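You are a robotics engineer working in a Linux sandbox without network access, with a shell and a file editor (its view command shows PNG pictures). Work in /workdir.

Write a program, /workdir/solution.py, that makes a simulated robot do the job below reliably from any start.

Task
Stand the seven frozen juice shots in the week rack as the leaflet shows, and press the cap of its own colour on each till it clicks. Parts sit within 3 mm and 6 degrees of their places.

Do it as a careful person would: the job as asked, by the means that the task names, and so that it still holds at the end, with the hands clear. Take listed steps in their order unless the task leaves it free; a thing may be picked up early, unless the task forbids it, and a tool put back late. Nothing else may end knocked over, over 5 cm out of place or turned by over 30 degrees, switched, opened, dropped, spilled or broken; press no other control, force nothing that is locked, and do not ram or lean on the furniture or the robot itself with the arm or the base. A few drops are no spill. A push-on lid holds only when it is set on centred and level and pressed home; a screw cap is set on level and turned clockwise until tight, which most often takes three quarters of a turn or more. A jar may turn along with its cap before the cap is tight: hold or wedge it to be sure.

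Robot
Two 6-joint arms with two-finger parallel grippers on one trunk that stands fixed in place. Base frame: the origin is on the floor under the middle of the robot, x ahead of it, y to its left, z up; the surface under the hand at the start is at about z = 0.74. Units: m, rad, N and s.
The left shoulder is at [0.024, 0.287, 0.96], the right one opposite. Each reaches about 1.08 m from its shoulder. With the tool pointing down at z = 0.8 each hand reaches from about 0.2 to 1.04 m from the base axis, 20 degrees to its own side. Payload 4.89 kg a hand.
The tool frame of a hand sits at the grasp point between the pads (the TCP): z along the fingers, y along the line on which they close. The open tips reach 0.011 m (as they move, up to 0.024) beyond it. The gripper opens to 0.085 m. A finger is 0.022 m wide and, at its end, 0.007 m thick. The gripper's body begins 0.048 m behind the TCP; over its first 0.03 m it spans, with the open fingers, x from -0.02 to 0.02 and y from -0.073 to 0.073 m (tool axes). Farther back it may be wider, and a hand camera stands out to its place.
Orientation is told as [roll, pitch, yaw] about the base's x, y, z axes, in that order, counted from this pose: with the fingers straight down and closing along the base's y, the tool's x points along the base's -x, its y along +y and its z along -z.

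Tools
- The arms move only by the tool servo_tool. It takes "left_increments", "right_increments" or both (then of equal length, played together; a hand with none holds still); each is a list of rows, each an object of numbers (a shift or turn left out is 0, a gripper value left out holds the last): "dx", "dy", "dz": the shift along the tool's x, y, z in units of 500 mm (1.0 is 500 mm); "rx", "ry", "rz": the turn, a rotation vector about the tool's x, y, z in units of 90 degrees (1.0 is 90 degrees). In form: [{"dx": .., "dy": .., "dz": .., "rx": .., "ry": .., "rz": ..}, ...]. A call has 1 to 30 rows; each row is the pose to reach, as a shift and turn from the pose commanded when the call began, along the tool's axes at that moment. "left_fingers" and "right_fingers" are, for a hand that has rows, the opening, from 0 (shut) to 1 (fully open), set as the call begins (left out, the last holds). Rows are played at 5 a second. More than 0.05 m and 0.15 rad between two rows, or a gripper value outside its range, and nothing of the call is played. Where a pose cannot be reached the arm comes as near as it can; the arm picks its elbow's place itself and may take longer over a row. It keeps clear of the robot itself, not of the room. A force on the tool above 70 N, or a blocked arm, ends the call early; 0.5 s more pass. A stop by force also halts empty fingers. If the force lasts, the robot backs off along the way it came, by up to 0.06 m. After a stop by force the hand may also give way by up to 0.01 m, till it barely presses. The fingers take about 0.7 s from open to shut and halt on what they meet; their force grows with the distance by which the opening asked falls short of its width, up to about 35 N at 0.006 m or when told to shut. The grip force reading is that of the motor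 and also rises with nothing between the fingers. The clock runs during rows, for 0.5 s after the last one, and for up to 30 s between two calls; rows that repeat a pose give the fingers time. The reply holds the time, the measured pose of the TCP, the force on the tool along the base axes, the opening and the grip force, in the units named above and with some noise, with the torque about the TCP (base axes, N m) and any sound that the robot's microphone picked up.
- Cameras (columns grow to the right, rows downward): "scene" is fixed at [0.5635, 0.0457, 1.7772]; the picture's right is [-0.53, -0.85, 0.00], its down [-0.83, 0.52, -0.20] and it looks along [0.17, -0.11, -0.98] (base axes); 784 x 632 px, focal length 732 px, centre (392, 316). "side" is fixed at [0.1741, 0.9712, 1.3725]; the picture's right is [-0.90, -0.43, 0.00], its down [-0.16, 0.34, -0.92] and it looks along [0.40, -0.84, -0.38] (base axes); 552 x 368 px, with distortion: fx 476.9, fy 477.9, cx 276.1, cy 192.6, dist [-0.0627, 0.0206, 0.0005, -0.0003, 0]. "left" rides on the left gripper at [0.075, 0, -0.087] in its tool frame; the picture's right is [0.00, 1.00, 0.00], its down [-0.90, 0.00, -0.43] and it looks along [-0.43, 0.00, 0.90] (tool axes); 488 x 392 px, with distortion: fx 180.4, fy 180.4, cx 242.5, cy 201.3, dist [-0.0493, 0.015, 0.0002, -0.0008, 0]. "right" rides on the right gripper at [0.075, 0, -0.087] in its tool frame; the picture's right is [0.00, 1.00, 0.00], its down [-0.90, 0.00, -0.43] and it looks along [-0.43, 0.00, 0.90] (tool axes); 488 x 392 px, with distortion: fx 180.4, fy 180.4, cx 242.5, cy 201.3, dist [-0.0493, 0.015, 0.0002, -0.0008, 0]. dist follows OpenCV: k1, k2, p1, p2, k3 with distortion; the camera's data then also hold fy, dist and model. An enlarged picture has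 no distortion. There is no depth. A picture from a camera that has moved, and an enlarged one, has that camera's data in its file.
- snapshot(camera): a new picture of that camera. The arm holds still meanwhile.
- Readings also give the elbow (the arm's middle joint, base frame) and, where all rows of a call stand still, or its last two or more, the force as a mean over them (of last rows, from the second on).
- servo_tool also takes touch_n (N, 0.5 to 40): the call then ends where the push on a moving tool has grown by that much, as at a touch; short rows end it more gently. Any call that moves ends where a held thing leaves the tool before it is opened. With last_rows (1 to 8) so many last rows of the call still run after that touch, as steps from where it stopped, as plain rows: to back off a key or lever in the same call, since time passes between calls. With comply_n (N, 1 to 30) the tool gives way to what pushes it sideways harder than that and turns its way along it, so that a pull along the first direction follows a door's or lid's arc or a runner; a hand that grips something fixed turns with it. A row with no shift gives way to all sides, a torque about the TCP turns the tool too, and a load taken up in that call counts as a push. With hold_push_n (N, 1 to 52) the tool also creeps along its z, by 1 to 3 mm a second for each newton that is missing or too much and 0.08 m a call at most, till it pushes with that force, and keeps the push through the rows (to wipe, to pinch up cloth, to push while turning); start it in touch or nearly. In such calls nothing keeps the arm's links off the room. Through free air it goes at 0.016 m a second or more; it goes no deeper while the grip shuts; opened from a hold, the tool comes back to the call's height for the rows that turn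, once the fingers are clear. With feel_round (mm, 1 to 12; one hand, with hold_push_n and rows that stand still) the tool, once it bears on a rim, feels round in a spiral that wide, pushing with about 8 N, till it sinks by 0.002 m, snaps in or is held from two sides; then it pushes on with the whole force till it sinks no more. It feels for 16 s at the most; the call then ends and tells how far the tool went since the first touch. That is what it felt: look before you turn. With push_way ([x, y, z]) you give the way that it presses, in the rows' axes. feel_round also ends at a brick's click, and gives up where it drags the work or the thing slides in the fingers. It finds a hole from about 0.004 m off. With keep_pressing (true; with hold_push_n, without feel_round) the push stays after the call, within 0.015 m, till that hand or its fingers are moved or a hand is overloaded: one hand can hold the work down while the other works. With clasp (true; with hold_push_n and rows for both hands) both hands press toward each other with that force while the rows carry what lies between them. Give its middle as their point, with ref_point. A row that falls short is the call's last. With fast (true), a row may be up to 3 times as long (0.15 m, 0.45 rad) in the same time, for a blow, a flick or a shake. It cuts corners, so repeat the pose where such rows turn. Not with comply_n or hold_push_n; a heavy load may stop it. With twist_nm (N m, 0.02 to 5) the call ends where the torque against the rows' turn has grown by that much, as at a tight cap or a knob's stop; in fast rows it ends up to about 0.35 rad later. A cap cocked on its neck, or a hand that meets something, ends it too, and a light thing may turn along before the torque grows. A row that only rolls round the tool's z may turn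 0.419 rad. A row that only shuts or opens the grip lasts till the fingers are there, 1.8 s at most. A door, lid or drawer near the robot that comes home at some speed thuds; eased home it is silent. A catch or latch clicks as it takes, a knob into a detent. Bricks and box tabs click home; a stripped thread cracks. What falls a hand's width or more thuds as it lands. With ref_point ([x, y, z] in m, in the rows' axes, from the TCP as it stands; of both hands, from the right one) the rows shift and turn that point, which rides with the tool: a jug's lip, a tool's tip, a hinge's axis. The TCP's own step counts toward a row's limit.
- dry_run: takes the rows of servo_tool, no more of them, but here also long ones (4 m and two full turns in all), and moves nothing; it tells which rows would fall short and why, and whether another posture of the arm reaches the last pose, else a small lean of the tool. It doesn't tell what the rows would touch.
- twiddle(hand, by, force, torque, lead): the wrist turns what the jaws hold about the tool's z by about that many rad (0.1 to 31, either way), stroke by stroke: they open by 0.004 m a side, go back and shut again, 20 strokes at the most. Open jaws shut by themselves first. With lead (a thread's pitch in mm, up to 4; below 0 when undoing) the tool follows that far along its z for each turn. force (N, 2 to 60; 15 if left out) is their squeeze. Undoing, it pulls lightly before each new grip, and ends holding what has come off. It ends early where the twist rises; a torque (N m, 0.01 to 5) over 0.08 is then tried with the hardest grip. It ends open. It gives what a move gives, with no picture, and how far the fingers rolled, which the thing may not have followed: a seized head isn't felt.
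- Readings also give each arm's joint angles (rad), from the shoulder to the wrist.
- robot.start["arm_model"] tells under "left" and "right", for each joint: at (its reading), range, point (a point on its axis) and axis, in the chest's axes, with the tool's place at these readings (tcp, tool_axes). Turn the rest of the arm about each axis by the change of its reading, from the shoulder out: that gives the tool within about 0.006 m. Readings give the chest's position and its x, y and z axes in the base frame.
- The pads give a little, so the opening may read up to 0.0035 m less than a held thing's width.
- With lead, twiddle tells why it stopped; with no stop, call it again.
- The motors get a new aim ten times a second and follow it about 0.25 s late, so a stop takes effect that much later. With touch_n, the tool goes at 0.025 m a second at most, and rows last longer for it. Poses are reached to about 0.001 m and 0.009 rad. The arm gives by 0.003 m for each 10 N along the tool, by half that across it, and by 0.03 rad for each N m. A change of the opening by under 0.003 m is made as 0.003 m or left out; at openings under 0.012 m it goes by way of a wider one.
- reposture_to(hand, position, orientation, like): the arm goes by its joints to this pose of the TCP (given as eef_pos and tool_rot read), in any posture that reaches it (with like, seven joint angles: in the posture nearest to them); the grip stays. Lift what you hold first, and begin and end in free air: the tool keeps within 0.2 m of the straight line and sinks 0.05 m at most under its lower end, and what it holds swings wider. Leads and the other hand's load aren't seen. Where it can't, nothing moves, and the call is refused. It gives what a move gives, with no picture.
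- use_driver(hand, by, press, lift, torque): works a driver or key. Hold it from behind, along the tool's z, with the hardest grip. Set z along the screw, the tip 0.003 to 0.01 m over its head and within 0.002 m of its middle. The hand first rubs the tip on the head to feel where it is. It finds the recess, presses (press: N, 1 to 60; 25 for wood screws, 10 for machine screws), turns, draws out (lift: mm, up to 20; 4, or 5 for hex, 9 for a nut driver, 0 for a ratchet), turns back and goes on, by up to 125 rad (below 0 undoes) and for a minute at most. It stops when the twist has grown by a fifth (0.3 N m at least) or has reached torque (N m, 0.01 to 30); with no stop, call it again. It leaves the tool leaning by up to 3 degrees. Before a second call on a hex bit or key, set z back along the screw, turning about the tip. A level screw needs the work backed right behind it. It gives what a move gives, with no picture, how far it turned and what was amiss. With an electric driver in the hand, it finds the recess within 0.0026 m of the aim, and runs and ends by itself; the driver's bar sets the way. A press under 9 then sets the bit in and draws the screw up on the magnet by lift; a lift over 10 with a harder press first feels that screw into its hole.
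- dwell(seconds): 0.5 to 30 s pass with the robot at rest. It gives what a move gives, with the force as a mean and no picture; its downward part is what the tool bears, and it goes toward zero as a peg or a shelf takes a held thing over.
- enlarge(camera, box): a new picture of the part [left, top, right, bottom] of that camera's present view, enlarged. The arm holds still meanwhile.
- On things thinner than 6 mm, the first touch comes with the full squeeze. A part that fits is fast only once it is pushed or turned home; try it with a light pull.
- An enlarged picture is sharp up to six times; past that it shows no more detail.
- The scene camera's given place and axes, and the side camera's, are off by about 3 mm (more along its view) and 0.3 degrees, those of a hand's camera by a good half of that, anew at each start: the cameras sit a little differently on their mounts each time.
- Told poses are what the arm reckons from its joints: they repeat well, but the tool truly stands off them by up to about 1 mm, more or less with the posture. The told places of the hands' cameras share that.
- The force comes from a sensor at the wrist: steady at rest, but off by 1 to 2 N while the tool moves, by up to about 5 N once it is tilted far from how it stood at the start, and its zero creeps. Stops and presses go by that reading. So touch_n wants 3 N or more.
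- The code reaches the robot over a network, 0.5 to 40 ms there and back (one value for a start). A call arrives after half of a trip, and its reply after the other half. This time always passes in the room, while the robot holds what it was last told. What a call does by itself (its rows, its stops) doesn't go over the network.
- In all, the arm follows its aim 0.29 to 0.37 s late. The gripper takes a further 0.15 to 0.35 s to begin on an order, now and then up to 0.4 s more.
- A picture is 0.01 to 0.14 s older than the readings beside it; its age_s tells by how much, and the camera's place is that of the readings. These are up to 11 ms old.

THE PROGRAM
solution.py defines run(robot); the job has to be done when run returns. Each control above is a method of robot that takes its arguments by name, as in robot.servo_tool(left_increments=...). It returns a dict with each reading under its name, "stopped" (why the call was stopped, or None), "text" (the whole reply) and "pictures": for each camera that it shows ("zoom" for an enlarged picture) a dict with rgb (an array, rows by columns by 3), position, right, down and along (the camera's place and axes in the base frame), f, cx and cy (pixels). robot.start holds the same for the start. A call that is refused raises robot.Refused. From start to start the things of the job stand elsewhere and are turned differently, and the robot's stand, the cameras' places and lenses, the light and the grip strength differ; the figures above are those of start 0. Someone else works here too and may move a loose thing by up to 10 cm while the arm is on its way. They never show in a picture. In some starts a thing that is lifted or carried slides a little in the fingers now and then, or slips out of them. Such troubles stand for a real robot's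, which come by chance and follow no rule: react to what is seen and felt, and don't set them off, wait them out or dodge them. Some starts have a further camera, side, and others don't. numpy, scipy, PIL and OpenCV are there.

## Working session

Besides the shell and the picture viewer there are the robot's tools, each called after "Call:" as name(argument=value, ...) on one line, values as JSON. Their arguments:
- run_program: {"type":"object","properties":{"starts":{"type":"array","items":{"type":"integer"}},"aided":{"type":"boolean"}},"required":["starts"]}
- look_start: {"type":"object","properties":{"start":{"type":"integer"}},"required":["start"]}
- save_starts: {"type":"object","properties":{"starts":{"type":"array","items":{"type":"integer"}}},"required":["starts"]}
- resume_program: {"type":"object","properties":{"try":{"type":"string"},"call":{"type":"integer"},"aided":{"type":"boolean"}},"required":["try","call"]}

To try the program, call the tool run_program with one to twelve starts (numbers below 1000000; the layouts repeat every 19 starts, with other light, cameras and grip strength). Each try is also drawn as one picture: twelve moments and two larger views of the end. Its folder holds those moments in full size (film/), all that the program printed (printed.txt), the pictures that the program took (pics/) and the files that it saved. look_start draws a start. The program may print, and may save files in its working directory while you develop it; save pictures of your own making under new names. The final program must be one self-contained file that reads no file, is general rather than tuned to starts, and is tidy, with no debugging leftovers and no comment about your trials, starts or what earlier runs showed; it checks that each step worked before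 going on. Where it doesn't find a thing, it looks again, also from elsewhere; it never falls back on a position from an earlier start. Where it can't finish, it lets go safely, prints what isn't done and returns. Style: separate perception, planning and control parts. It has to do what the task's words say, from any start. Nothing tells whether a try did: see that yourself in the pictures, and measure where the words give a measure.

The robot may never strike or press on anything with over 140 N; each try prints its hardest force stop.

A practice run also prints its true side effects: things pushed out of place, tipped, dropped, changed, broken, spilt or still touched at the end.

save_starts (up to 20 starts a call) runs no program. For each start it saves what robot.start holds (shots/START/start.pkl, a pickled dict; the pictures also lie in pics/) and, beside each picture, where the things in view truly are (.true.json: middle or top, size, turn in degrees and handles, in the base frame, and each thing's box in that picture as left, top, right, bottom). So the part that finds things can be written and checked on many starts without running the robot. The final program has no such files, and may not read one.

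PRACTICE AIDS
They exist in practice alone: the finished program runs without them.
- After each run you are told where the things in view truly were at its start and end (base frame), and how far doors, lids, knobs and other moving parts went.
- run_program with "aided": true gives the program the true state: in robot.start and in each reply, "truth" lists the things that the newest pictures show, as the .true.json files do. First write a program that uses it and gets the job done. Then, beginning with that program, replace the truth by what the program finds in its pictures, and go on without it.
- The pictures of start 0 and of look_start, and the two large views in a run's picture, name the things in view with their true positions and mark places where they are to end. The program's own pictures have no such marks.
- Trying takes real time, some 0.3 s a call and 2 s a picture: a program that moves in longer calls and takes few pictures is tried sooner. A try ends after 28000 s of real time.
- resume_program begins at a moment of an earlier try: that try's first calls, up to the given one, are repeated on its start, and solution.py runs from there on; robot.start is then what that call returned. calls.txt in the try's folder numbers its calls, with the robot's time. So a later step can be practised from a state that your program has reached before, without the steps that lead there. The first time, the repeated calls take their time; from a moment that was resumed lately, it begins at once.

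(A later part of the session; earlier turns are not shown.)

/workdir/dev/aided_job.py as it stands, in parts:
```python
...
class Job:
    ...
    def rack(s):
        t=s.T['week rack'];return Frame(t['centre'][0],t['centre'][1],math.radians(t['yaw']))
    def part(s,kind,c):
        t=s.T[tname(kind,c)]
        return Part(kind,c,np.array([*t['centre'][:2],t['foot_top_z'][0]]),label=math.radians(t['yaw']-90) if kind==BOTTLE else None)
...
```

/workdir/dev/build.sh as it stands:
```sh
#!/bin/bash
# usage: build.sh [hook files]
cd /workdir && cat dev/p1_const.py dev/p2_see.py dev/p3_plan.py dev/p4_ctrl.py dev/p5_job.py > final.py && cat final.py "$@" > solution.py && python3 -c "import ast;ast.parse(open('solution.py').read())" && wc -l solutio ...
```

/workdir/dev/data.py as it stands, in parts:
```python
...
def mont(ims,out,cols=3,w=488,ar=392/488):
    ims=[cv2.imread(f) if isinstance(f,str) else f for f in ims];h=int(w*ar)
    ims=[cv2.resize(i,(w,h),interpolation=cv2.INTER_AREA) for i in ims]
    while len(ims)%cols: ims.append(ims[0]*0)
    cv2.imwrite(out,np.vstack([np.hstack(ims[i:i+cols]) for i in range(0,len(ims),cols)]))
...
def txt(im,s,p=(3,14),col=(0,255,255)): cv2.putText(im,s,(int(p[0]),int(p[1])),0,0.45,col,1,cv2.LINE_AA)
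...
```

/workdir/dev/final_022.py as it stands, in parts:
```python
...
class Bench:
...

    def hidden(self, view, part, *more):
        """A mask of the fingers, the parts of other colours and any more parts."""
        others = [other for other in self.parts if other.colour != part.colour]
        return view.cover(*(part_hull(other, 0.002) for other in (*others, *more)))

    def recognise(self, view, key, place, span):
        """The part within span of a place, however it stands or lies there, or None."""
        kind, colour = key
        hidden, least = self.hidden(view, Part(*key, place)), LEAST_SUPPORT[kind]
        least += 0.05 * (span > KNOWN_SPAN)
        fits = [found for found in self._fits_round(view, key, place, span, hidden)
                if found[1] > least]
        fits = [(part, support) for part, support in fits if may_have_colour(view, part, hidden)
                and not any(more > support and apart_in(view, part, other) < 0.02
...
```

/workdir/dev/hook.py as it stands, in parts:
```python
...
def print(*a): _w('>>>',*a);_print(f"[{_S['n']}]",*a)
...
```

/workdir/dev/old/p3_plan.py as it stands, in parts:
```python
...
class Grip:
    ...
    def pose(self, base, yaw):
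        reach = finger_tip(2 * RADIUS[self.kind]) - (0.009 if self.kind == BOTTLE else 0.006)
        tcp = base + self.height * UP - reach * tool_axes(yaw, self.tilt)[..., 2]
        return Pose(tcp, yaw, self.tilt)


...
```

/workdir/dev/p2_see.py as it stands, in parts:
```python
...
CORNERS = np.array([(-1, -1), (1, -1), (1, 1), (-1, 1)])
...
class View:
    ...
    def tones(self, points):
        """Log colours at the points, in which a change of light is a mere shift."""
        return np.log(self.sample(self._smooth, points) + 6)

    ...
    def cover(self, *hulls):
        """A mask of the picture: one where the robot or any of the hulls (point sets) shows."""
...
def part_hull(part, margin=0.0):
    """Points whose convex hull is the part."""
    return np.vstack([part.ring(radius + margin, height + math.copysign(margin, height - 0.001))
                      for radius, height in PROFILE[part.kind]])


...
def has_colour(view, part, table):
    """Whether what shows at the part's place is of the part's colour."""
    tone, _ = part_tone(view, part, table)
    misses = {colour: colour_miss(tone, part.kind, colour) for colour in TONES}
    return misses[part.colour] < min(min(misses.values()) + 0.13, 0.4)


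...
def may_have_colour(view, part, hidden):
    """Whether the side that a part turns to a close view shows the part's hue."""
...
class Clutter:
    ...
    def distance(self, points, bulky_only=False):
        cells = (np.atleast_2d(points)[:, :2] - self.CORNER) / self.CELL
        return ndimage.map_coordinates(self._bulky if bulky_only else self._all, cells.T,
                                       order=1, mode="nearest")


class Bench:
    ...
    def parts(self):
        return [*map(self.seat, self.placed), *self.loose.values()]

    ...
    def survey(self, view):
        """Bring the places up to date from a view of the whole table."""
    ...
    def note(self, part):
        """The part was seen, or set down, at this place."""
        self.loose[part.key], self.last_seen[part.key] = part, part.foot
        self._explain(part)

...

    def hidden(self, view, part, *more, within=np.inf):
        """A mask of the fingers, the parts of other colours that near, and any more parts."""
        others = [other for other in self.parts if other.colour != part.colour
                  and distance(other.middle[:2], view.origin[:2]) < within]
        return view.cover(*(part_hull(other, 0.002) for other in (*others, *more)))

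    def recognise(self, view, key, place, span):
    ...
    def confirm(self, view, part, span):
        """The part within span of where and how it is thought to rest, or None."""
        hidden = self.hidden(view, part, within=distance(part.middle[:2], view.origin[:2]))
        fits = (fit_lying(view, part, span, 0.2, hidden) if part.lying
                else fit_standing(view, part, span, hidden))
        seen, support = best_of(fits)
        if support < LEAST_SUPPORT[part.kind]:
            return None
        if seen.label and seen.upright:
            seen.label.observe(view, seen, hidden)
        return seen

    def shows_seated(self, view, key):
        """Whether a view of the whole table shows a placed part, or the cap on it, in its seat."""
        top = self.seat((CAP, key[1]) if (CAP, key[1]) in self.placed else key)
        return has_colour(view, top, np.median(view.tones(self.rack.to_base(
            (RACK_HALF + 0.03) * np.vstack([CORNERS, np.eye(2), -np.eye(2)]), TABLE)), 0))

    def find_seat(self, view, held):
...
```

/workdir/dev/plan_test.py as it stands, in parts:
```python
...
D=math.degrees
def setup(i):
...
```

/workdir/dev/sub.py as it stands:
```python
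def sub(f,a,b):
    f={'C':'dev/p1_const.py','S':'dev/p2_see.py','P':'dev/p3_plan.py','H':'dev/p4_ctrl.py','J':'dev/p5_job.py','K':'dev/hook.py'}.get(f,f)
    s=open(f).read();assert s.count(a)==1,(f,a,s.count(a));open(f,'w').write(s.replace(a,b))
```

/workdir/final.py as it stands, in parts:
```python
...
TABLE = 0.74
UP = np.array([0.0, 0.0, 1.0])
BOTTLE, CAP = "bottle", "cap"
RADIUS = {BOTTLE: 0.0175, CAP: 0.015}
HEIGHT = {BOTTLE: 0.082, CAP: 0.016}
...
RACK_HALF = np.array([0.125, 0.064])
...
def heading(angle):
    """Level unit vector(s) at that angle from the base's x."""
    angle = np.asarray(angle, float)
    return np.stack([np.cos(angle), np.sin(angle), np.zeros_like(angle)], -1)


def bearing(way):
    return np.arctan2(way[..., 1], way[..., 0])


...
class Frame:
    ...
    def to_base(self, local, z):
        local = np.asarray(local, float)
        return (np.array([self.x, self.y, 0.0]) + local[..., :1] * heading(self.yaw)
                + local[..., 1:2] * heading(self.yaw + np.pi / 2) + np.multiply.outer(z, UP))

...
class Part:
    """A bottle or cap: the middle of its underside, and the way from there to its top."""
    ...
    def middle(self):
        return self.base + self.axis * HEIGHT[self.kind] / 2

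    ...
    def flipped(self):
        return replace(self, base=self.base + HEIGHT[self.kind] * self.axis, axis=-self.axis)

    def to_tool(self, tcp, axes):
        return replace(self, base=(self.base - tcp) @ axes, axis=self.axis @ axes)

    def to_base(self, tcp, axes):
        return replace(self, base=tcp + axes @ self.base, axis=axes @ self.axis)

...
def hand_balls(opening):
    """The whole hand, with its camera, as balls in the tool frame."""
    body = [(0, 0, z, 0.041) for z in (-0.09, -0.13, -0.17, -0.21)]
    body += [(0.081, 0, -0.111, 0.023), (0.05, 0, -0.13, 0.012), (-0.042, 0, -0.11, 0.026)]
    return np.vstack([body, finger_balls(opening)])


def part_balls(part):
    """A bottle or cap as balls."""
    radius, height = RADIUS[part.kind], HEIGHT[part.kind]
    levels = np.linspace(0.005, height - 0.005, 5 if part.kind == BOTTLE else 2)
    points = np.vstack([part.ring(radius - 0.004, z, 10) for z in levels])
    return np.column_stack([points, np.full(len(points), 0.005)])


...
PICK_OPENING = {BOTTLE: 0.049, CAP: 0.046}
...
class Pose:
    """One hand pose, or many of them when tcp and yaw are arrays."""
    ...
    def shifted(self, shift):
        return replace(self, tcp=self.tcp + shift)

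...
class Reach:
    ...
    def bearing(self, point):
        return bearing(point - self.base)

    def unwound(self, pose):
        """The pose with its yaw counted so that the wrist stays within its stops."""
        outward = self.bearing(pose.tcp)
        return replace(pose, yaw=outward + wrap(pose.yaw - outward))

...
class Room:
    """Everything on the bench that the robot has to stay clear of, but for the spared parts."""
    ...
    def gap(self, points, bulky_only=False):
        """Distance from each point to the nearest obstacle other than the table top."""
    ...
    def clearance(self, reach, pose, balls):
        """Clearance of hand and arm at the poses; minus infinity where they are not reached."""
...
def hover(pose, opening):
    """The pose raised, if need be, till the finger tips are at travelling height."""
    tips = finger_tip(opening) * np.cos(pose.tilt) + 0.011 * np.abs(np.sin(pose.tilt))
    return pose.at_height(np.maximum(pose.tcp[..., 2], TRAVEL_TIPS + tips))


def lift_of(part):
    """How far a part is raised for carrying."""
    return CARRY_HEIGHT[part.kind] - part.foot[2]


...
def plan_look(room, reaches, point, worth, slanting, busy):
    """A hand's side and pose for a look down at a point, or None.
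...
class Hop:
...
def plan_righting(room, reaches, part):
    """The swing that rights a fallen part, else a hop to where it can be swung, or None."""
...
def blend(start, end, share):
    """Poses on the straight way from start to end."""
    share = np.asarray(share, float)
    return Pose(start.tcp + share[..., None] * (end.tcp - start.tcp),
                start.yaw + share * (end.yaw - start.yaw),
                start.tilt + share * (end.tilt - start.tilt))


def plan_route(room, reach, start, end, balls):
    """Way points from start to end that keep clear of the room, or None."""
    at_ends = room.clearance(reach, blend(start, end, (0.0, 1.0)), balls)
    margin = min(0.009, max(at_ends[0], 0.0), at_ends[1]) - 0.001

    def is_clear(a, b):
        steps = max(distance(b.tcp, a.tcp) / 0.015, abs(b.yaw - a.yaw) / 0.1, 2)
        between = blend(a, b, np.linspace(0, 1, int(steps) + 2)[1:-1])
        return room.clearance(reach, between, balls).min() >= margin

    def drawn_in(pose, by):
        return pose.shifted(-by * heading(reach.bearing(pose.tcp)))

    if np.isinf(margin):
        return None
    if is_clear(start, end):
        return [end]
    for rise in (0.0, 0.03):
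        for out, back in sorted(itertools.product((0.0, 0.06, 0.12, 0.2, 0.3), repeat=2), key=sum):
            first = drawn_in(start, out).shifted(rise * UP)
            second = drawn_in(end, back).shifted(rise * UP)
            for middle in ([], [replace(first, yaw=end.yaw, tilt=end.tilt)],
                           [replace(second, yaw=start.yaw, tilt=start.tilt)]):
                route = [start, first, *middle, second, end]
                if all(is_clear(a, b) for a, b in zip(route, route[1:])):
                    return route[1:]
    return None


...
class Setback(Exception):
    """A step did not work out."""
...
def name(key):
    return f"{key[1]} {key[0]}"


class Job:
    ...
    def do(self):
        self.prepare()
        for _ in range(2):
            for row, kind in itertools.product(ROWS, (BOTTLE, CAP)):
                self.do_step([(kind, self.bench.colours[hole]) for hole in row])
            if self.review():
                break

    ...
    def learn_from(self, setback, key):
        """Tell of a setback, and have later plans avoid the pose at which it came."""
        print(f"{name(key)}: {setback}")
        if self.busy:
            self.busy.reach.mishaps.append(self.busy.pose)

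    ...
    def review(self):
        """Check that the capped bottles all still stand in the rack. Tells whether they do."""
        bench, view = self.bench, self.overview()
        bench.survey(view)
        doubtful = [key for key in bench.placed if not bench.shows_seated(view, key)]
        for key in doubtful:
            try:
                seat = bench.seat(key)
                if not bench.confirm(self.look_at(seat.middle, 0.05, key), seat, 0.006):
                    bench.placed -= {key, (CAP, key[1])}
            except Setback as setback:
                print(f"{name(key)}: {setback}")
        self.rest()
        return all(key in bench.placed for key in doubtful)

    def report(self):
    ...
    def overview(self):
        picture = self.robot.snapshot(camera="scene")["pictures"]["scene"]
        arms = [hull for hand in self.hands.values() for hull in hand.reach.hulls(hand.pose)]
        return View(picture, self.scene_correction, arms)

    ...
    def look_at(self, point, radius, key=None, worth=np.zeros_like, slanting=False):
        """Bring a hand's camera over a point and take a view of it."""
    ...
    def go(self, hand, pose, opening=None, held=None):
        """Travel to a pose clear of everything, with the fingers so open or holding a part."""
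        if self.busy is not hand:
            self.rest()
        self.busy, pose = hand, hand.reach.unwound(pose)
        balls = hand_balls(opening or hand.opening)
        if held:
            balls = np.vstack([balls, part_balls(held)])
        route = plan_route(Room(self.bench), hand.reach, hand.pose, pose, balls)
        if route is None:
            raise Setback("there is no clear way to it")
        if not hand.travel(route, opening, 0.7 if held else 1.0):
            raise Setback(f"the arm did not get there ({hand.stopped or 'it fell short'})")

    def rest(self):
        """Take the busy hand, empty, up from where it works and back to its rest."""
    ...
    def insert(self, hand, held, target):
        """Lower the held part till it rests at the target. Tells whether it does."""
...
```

```bash
cd /workdir && python3 - <<'E'
import sys;sys.path.insert(0,'dev')
from sub import sub
sub('S','''    def hidden(self, view, part, *more, within=np.inf):
        """A mask of the fingers, the parts of other colours that near, and any more parts."""
        others = [other for other in self.parts if other.colour != part.colour
                  and distance(other.middle[:2], view.origin[:2]) < within]
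        return view.cover(*(part_hull(other, 0.002) for other in (*others, *more)))
''','''    def hidden(self, view, part, *more):
        """A mask of the fingers, the parts of other colours and any more parts."""
        others = [other for other in self.parts if other.colour != part.colour]
        return view.cover(*(part_hull(other, 0.002) for other in (*others, *more)))

    def in_front(self, view, part):
        """A mask of the fingers and of the parts of other colours that are nearer than a part."""
        def away(other):
            return distance(other.middle[:2], view.origin[:2])

        return view.cover(*(part_hull(other, 0.002) for other in self.parts
                            if other.colour != part.colour and away(other) < away(part)))
''')
sub('S','''        hidden = self.hidden(view, part, within=distance(part.middle[:2], view.origin[:2]))
''','''        hidden = self.in_front(view, part)
''')
sub('S','''        """Whether a view of the whole table shows a placed part, or the cap on it, in its seat."""
        top = self.seat((CAP, key[1]) if (CAP, key[1]) in self.placed else key)
        return has_colour(view, top, np.median(view.tones(self.rack.to_base(
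            (RACK_HALF + 0.03) * np.vstack([CORNERS, np.eye(2), -np.eye(2)]), TABLE)), 0))
''','''        """Whether a view of the whole table shows a part's colour at its seat."""
        return has_colour(view, self.seat(key), np.median(view.tones(self.rack.to_base(
            (RACK_HALF + 0.03) * np.vstack([CORNERS, np.eye(2), -np.eye(2)]), TABLE)), 0))

    def confirms_seated(self, view, key):
        """Whether a close view shows a part's outline and colour at its seat."""
        seen = self.confirm(view, self.seat(key), 0.006)
        return seen is not None and may_have_colour(view, seen, self.in_front(view, seen))
''')
sub('J','''        """Check that the capped bottles all still stand in the rack. Tells whether they do."""
        bench, view = self.bench, self.overview()
        bench.survey(view)
        doubtful = [key for key in bench.placed if not bench.shows_seated(view, key)]
        for key in doubtful:
            try:
                seat = bench.seat(key)
                if not bench.confirm(self.look_at(seat.middle, 0.05, key), seat, 0.006):
                    bench.placed -= {key, (CAP, key[1])}
            except Setback as setback:
                print(f"{name(key)}: {setback}")
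        self.rest()
        return all(key in bench.placed for key in doubtful)
''','''        """Check that the placed parts are all still there, caps first. Tells whether they are."""
        bench, view = self.bench, self.overview()
        bench.survey(view)
        placed = [key for key in reversed(bench.keys) if key in bench.placed]
        for key in placed:
            capped = key[0] == BOTTLE and (CAP, key[1]) in bench.placed
            if capped or bench.shows_seated(view, key):
                continue
            try:
                if not bench.confirms_seated(self.look_at(bench.seat(key).middle, 0.05, key), key):
                    bench.placed.remove(key)
            except Setback as setback:
                self.learn_from(setback, key)
        self.rest()
        return bench.placed == set(placed)
''')
E
dev/build.sh; cat runs/022_start301/printed.txt; python3 - <<'E'
import sys;sys.path.insert(0,'/workdir/dev')
from data import *
F=sorted(glob.glob('/workdir/runs/022_start301/pics/*.png'))
print(' '.join(f.split('/')[-1][:-4].replace('_zoom','').replace('_scene','S') for f in F))
E
```

```text
2100 solution.py
yellow bottle: its label does not face the front
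purple cap: it slipped out of the fingers
purple cap: there is no clear way to it
purple cap: there is no clear way to it
purple cap: there is no clear way to it
purple cap: it is not where it should be
All seven shots stand in the rack with their caps on.
000_left 000_right 000S 000_side 002 005 006S 009 011S 014 017 019 023 028 035 043 046 048S 051 053 059 064 075 077 079 082S 085 089 093 096 102 109 112S 115 117 119 123 127 133 141 143S 146 149 152 156 166 168S 170 172 175 179 189 191S 193 196 200 204 215 217S 219 221 223 229S 231 234 238 246S 248 250 254S 256 258 261S 263 266 269 274 281 283S 286 288 291S 293 295 298 302 311S 313 316 320 323S 326 328 333 338 349 351S 354 356 358 360 365 372 374S 376 378 383 387 395 398S 401 405 407 412 417 423 425S 427 431 435 440 448 451S 453 455 457 461 468 470S 472 474 479 483 490 492S
```

```bash
cd /workdir && python3 - <<'E'
import sys;sys.path.insert(0,'/workdir/dev')
from data import *
ims=[]
for n in '217S 223 229S 231 234 238 248 256 263 266 286 288'.split():
    f=f'runs/022_start301/pics/{n[:3]}_'+('scene' if 'S' in n else 'zoom')+'.png';im=cv2.imread(f);im=cv2.resize(im,(488,392));txt(im,n);ims.append(im)
mont(ims,'/tmp/a.png',4,400)
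E
```

```text
(no output)
```

View /tmp/a.png

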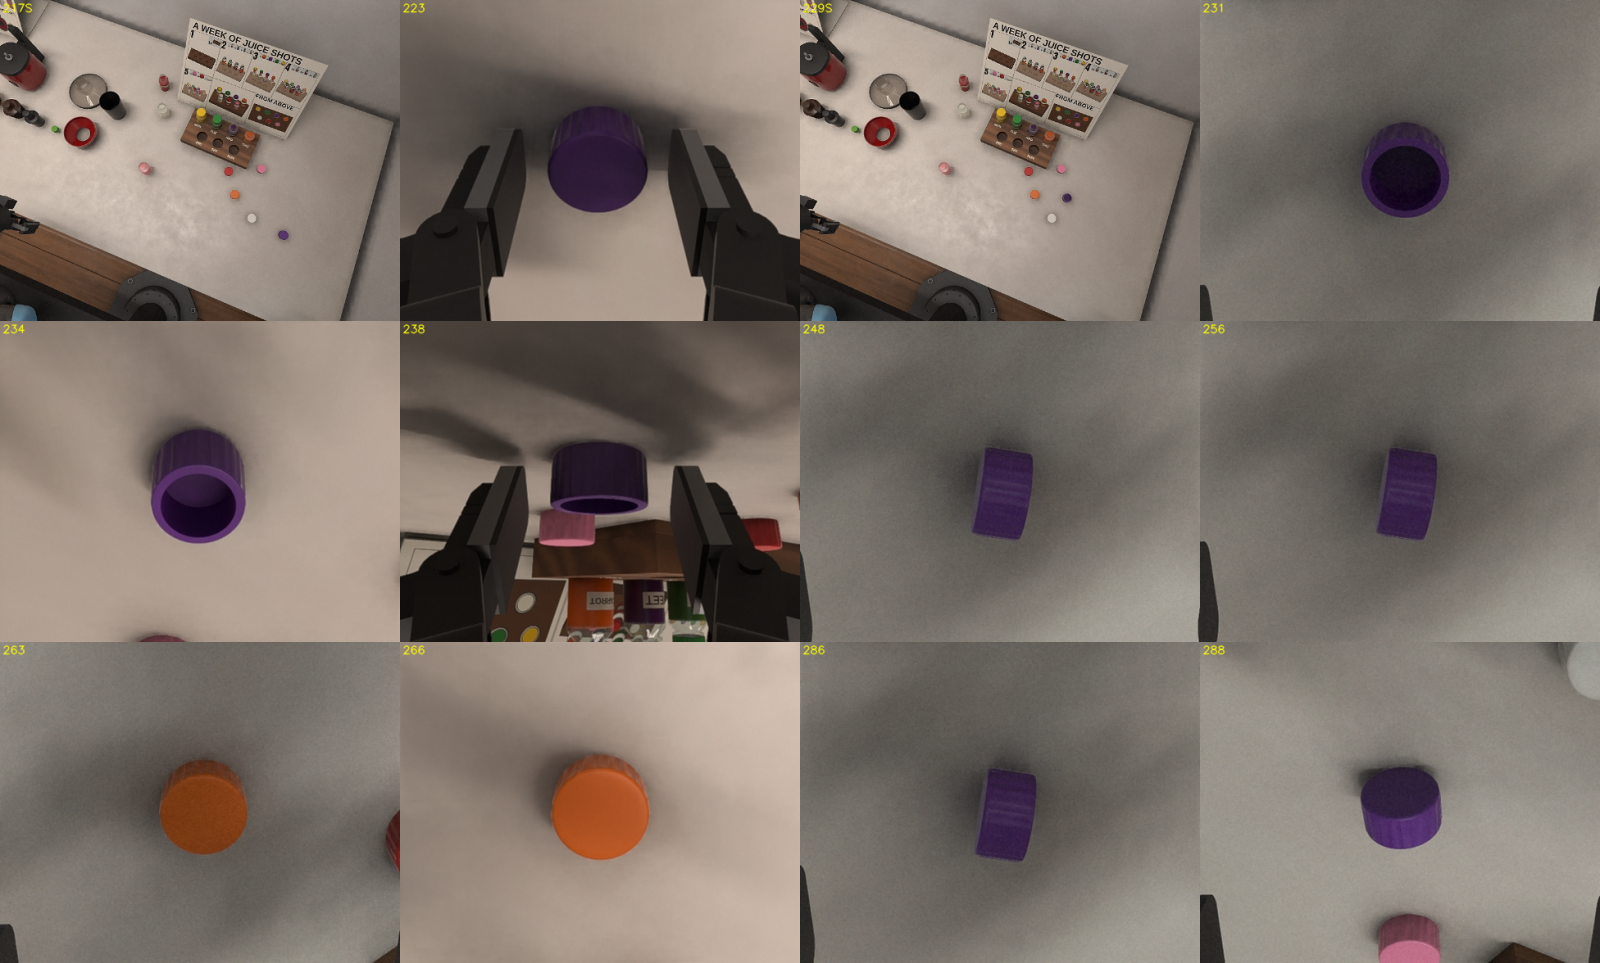

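```bash
cd /workdir && cat dev/plan_test.py | head -40; ls shots | tr '\n' ' '; cat runs/022_start301/pics/250_zoom.json; python3 -c "print(301%19)"
```

```text
import sys,time;sys.path.insert(0,'dev')
from data import *
exec(open('final.py').read())
from multiprocessing import Pool
D=math.degrees
def setup(i):
    s,T,S=shot(i);R={k:Reach(s['arm_model'][k],np.array(s['chest position'])) for k in('left','right')}
    A=[h for k in R for h in R[k].hulls(Pose(np.array(s[k+'_eef_pos']),0.0,0.0))]
    v=View(s['pictures']['scene'],0.0,A);lf,_=find_leaflet(v);rk,_=find_rack(v,lf);t=T['week rack']
    c=np.array([t['centre'][0]-rk.x,t['centre'][1]-rk.y,0]);v=View(s['pictures']['scene'],c,A)
    b=Bench(Frame(lf.x+c[0],lf.y+c[1],lf.yaw),Frame(*t['centre'][:2],math.radians(t['yaw'])),read_leaflet(View(s['pictures']['scene']),lf));b.survey(v)
    lab={}
    for n,t in T.items():
        if n in KEY: b.note(Part(*KEY[n],np.array([*t['centre'][:2],TABLE])));lab[KEY[n]]=math.radians(t['yaw']-90)
    return b,R,lab
def one(i):
    cv2.setNumThreads(1);b,R,lab=setup(i);out=[];t0=time.time()
    for row,kind in itertools.product(ROWS,(BOTTLE,CAP)):
        for hole in row:
            key=kind,b.colours[hole]
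            if key not in b.loose: out.append('??');b.placed.add(key);continue
            room=Room(b,key);part=b.loose[key];o=''
            if kind==BOTTLE:
                lk=plan_look(room,R,part.middle,lambda s:1.0*(abs(wrap(s-lab[key]))<1.25))
                if not lk: o+='NOLOOK'
                elif abs(wrap(bearing(lk[1].to_base(CAMERA[None])[0]-part.base)-lab[key]))>1.3: o+='nolabel'
            elif not plan_look(room,R,part.middle): o+='NOLOOK'
            seat=b.seat(key).base;turn=b.front-lab[key] if kind==BOTTLE else None
            for _ in range(3):
                hop=plan_seating(room,R,part,seat,turn)
                if not hop: o+=f'NOPLAN({name(key)})';break
                o+=f'{hop.side[0]}{D(hop.pick.tilt):.0f}:{hop.cost:.1f}'
                if hop.goal.base is seat: break
                part=hop.goal;turn=turn and turn-hop.turn;o+='>'
            out.append(o);b.loose.pop(key);b.placed.add(key)
    return f'{i} '+' '.join(out)+f' {time.time()-t0:.0f}s'
if __name__=='__main__': print('\n'.join(Pool(2).map(one,[int(a) for a in sys.argv[1:]] or range(19))))
0 1 10 11 12 13 14 15 16 17 18 19 2 20 21 22 23 24 25 26 27 28 29 3 30 31 32 33 34 35 36 37 38 39 4 40 41 42 43 44 45 46 47 48 49 5 50 51 52 53 54 55 56 57 58 6 7 8 9 {"position": [0.5498, -0.3264, 0.9425], "right": [-0.5027, 0.8644, -0.0026], "down": [0.6345, 0.3711, 0.6781], "along": [0.5872, 0.3392, -0.735], "f": 815.6, "cx": 243.7, "cy": 201.8, "age_s": 0.048}16
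```

```bash
cd /workdir && cat > dev/t68.py <<'E'
import sys;sys.path.insert(0,'dev')
from plan_test import *
def one(i):
    cv2.setNumThreads(1);b,R,lab=setup(i);rng=np.random.default_rng(i);C=Counter();out=[]
    for t in range(int(sys.argv[1])):
        kind=(CAP,BOTTLE)[t%2];key=kind,'purple';old=b.loose[key]
        while True:
            f=np.array([rng.uniform(0.5,0.9),rng.uniform(-0.35,0.35),TABLE])
            if Room(b,key).gap(f[None]+0.01*UP)[0]>0.05: break
        ax=heading(rng.uniform(-np.pi,np.pi));p=Part(*key,f+RADIUS[kind]*UP-HEIGHT[kind]/2*ax,ax)
        if kind==CAP and t%6==0: p=Part(*key,f).flipped()
        b.note(p);room=Room(b,key);way=p.axis if kind==CAP else np.cross(p.axis,UP)
        lk=plan_look(room,R,p.middle,lambda s:np.abs(heading(s)@way),kind==CAP and p.lying,None)
        hop=plan_righting(room,R,p)
        if not(lk and hop): C['noplan']+=1;b.note(old);continue
        r=R[hop.side];op=PICK_OPENING[kind];goal=r.unwound(hover(hop.pick,op))
        held=p.to_tool(hop.pick.tcp,hop.pick.axes);hb=np.vstack([hand_balls(2*RADIUS[kind]),part_balls(held)])
        pl=r.unwound(hop.place)
        legs={'park>pick':(r.park,goal,hand_balls(op),Room(b)),'carry':(r.unwound(hop.pick.shifted(lift_of(p)*UP)),pl.shifted(lift_of(hop.goal)*UP),hb,room),'place>park':(hover(pl,op),r.park,hand_balls(op),Room(b))}
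        if lk[0]==hop.side: legs['look>pick']=(r.unwound(lk[1]),goal,hand_balls(op),Room(b))
        for n,(a,z,balls,rm) in legs.items():
            C[n]+=1
            if plan_route(rm,r,a,z,balls) is None:
                C[n+' FAIL']+=1;out.append((i,n,hop.side,kind,a.tcp.round(2).tolist(),round(D(a.yaw)),round(D(a.tilt)),z.tcp.round(2).tolist(),round(D(z.yaw)),round(D(z.tilt)),(1000*rm.clearance(r,blend(a,z,np.linspace(0,1,7)),balls)).round().tolist()))
        b.note(old)
    return C,out
if __name__=='__main__':
    A=Pool(2).map(one,[16,3,5,8]);print(sum((a[0] for a in A),Counter()))
    for a in A:
        for o in a[1][:6]: print(*o)
E
time python3 dev/t68.py 40
```

```text
Counter({'park>pick': 159, 'carry': 159, 'place>park': 159, 'look>pick': 98, 'look>pick FAIL': 2, 'park>pick FAIL': 2, 'noplan': 1})
16 look>pick left bottle [0.78, 0.34, 0.88] -90 0 [0.76, 0.32, 0.88] -5 48 [27.0, 2.0, -17.0, -26.0, -23.0, -6.0, 24.0]
16 park>pick left bottle [0.36, 0.39, 0.95] 0 0 [0.86, 0.32, 0.88] -136 0 [10.0, 6.0, 8.0, 13.0, 21.0, 29.0, 38.0]
3 look>pick right bottle [0.65, -0.32, 0.88] -75 0 [0.68, -0.33, 0.88] 10 -48 [51.0, 25.0, 7.0, -0.0, 7.0, 30.0, 58.0]
8 park>pick left cap [0.36, 0.39, 0.95] 0 0 [0.63, 0.28, 0.89] -144 32 [10.0, 11.0, 3.0, -11.0, -22.0, -19.0, 7.0]
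real	0m58.066s
user	1m49.546s
sys	0m0.637s
```

```bash
cd /workdir && python3 - <<'E'
import sys;sys.path.insert(0,'dev')
from sub import sub
sub('P','''    def drawn_in(pose, by):
        return pose.shifted(-by * heading(reach.bearing(pose.tcp)))
''','''    def withdrawn(pose, by, rise, lean):
        way = rise * UP - by * heading(reach.bearing(pose.tcp))
        return Pose(pose.tcp + way, pose.yaw, lean * pose.tilt)
''')
sub('P','''    for rise in (0.0, 0.03):
        for out, back in sorted(itertools.product((0.0, 0.06, 0.12, 0.2, 0.3), repeat=2), key=sum):
            first = drawn_in(start, out).shifted(rise * UP)
            second = drawn_in(end, back).shifted(rise * UP)
''','''    for rise, lean in ((0.0, 1), (0.03, 1), (0.03, 0), (0.08, 0), (0.08, 1)):
        for out, back in sorted(itertools.product((0.0, 0.06, 0.12, 0.2, 0.3), repeat=2), key=sum):
            first, second = withdrawn(start, out, rise, lean), withdrawn(end, back, rise, lean)
''')
sub('J','''        if route is None:
            raise Setback("there is no clear way to it")
''','''        if route is None:
            hand.reach.mishaps.append(pose)
            raise Setback("there is no clear way to it")
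''')
E
dev/build.sh; time python3 dev/t68.py 40
```

```text
2101 solution.py
Counter({'park>pick': 159, 'carry': 159, 'place>park': 159, 'look>pick': 98, 'park>pick FAIL': 1, 'noplan': 1})
16 park>pick left bottle [0.36, 0.39, 0.95] 0 0 [0.86, 0.32, 0.88] -136 0 [10.0, 6.0, 8.0, 13.0, 21.0, 29.0, 38.0]
real	1m7.159s
user	2m0.905s
sys	0m0.583s
```

```bash
cd /workdir && dev/build.sh && python3 dev/t50.py; awk 'length>100' solution.py | wc -l; cmp solution.py final.py; sed -n '/def accept/,/^def run/p' solution.py
```

```text
2101 solution.py
unused ['__getitem__']
attrs []
undefined set()
0
    def accept(self, hand, part):
        """Count a part as placed if it shows in its seat, and have the label face the front."""
        bench, label = self.bench, Label(part.colour)
        label.expect(bench.front)
        part = self.glance(hand, replace(part, label=label), 0.005)
        del bench.loose[part.key]
        bench.placed.add(part.key)
        self.askew.add(part.colour)
        for turns_left in reversed(range(TRIES + 1)):
            try:
                part = self.study_label(part)
                if not label.rules_out(bench.front):
                    return self.askew.remove(part.colour)
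                if turns_left:
                    part = self.turn_in_seat(part)
            except Setback as setback:
                self.learn_from(setback, part.key)
                self.rest()
                label.turn(0.0)

    def turn_in_seat(self, part):
        """Turn a bottle in its hole toward the front, by its cap if it has one, and look again."""
        def turn():
            return np.clip(wrap(self.bench.front - part.label.way), -0.5, 0.5)

        hop = plan_hop(Room(self.bench, part.key), self.reaches, part, part.base, turn())
        if hop is None:
            raise Setback("there is no room to turn it")
        hand = self.hands[hop.side]
        part = self.take(hand, part, hop.pick)
        hand.move([hand.pose.turned(turn(), about=part.base)], pace=0.5)
        part.label.turn(turn())
        self.let_go(hand, part)
        return self.glance(hand, part, 0.005)


def run(robot):
```

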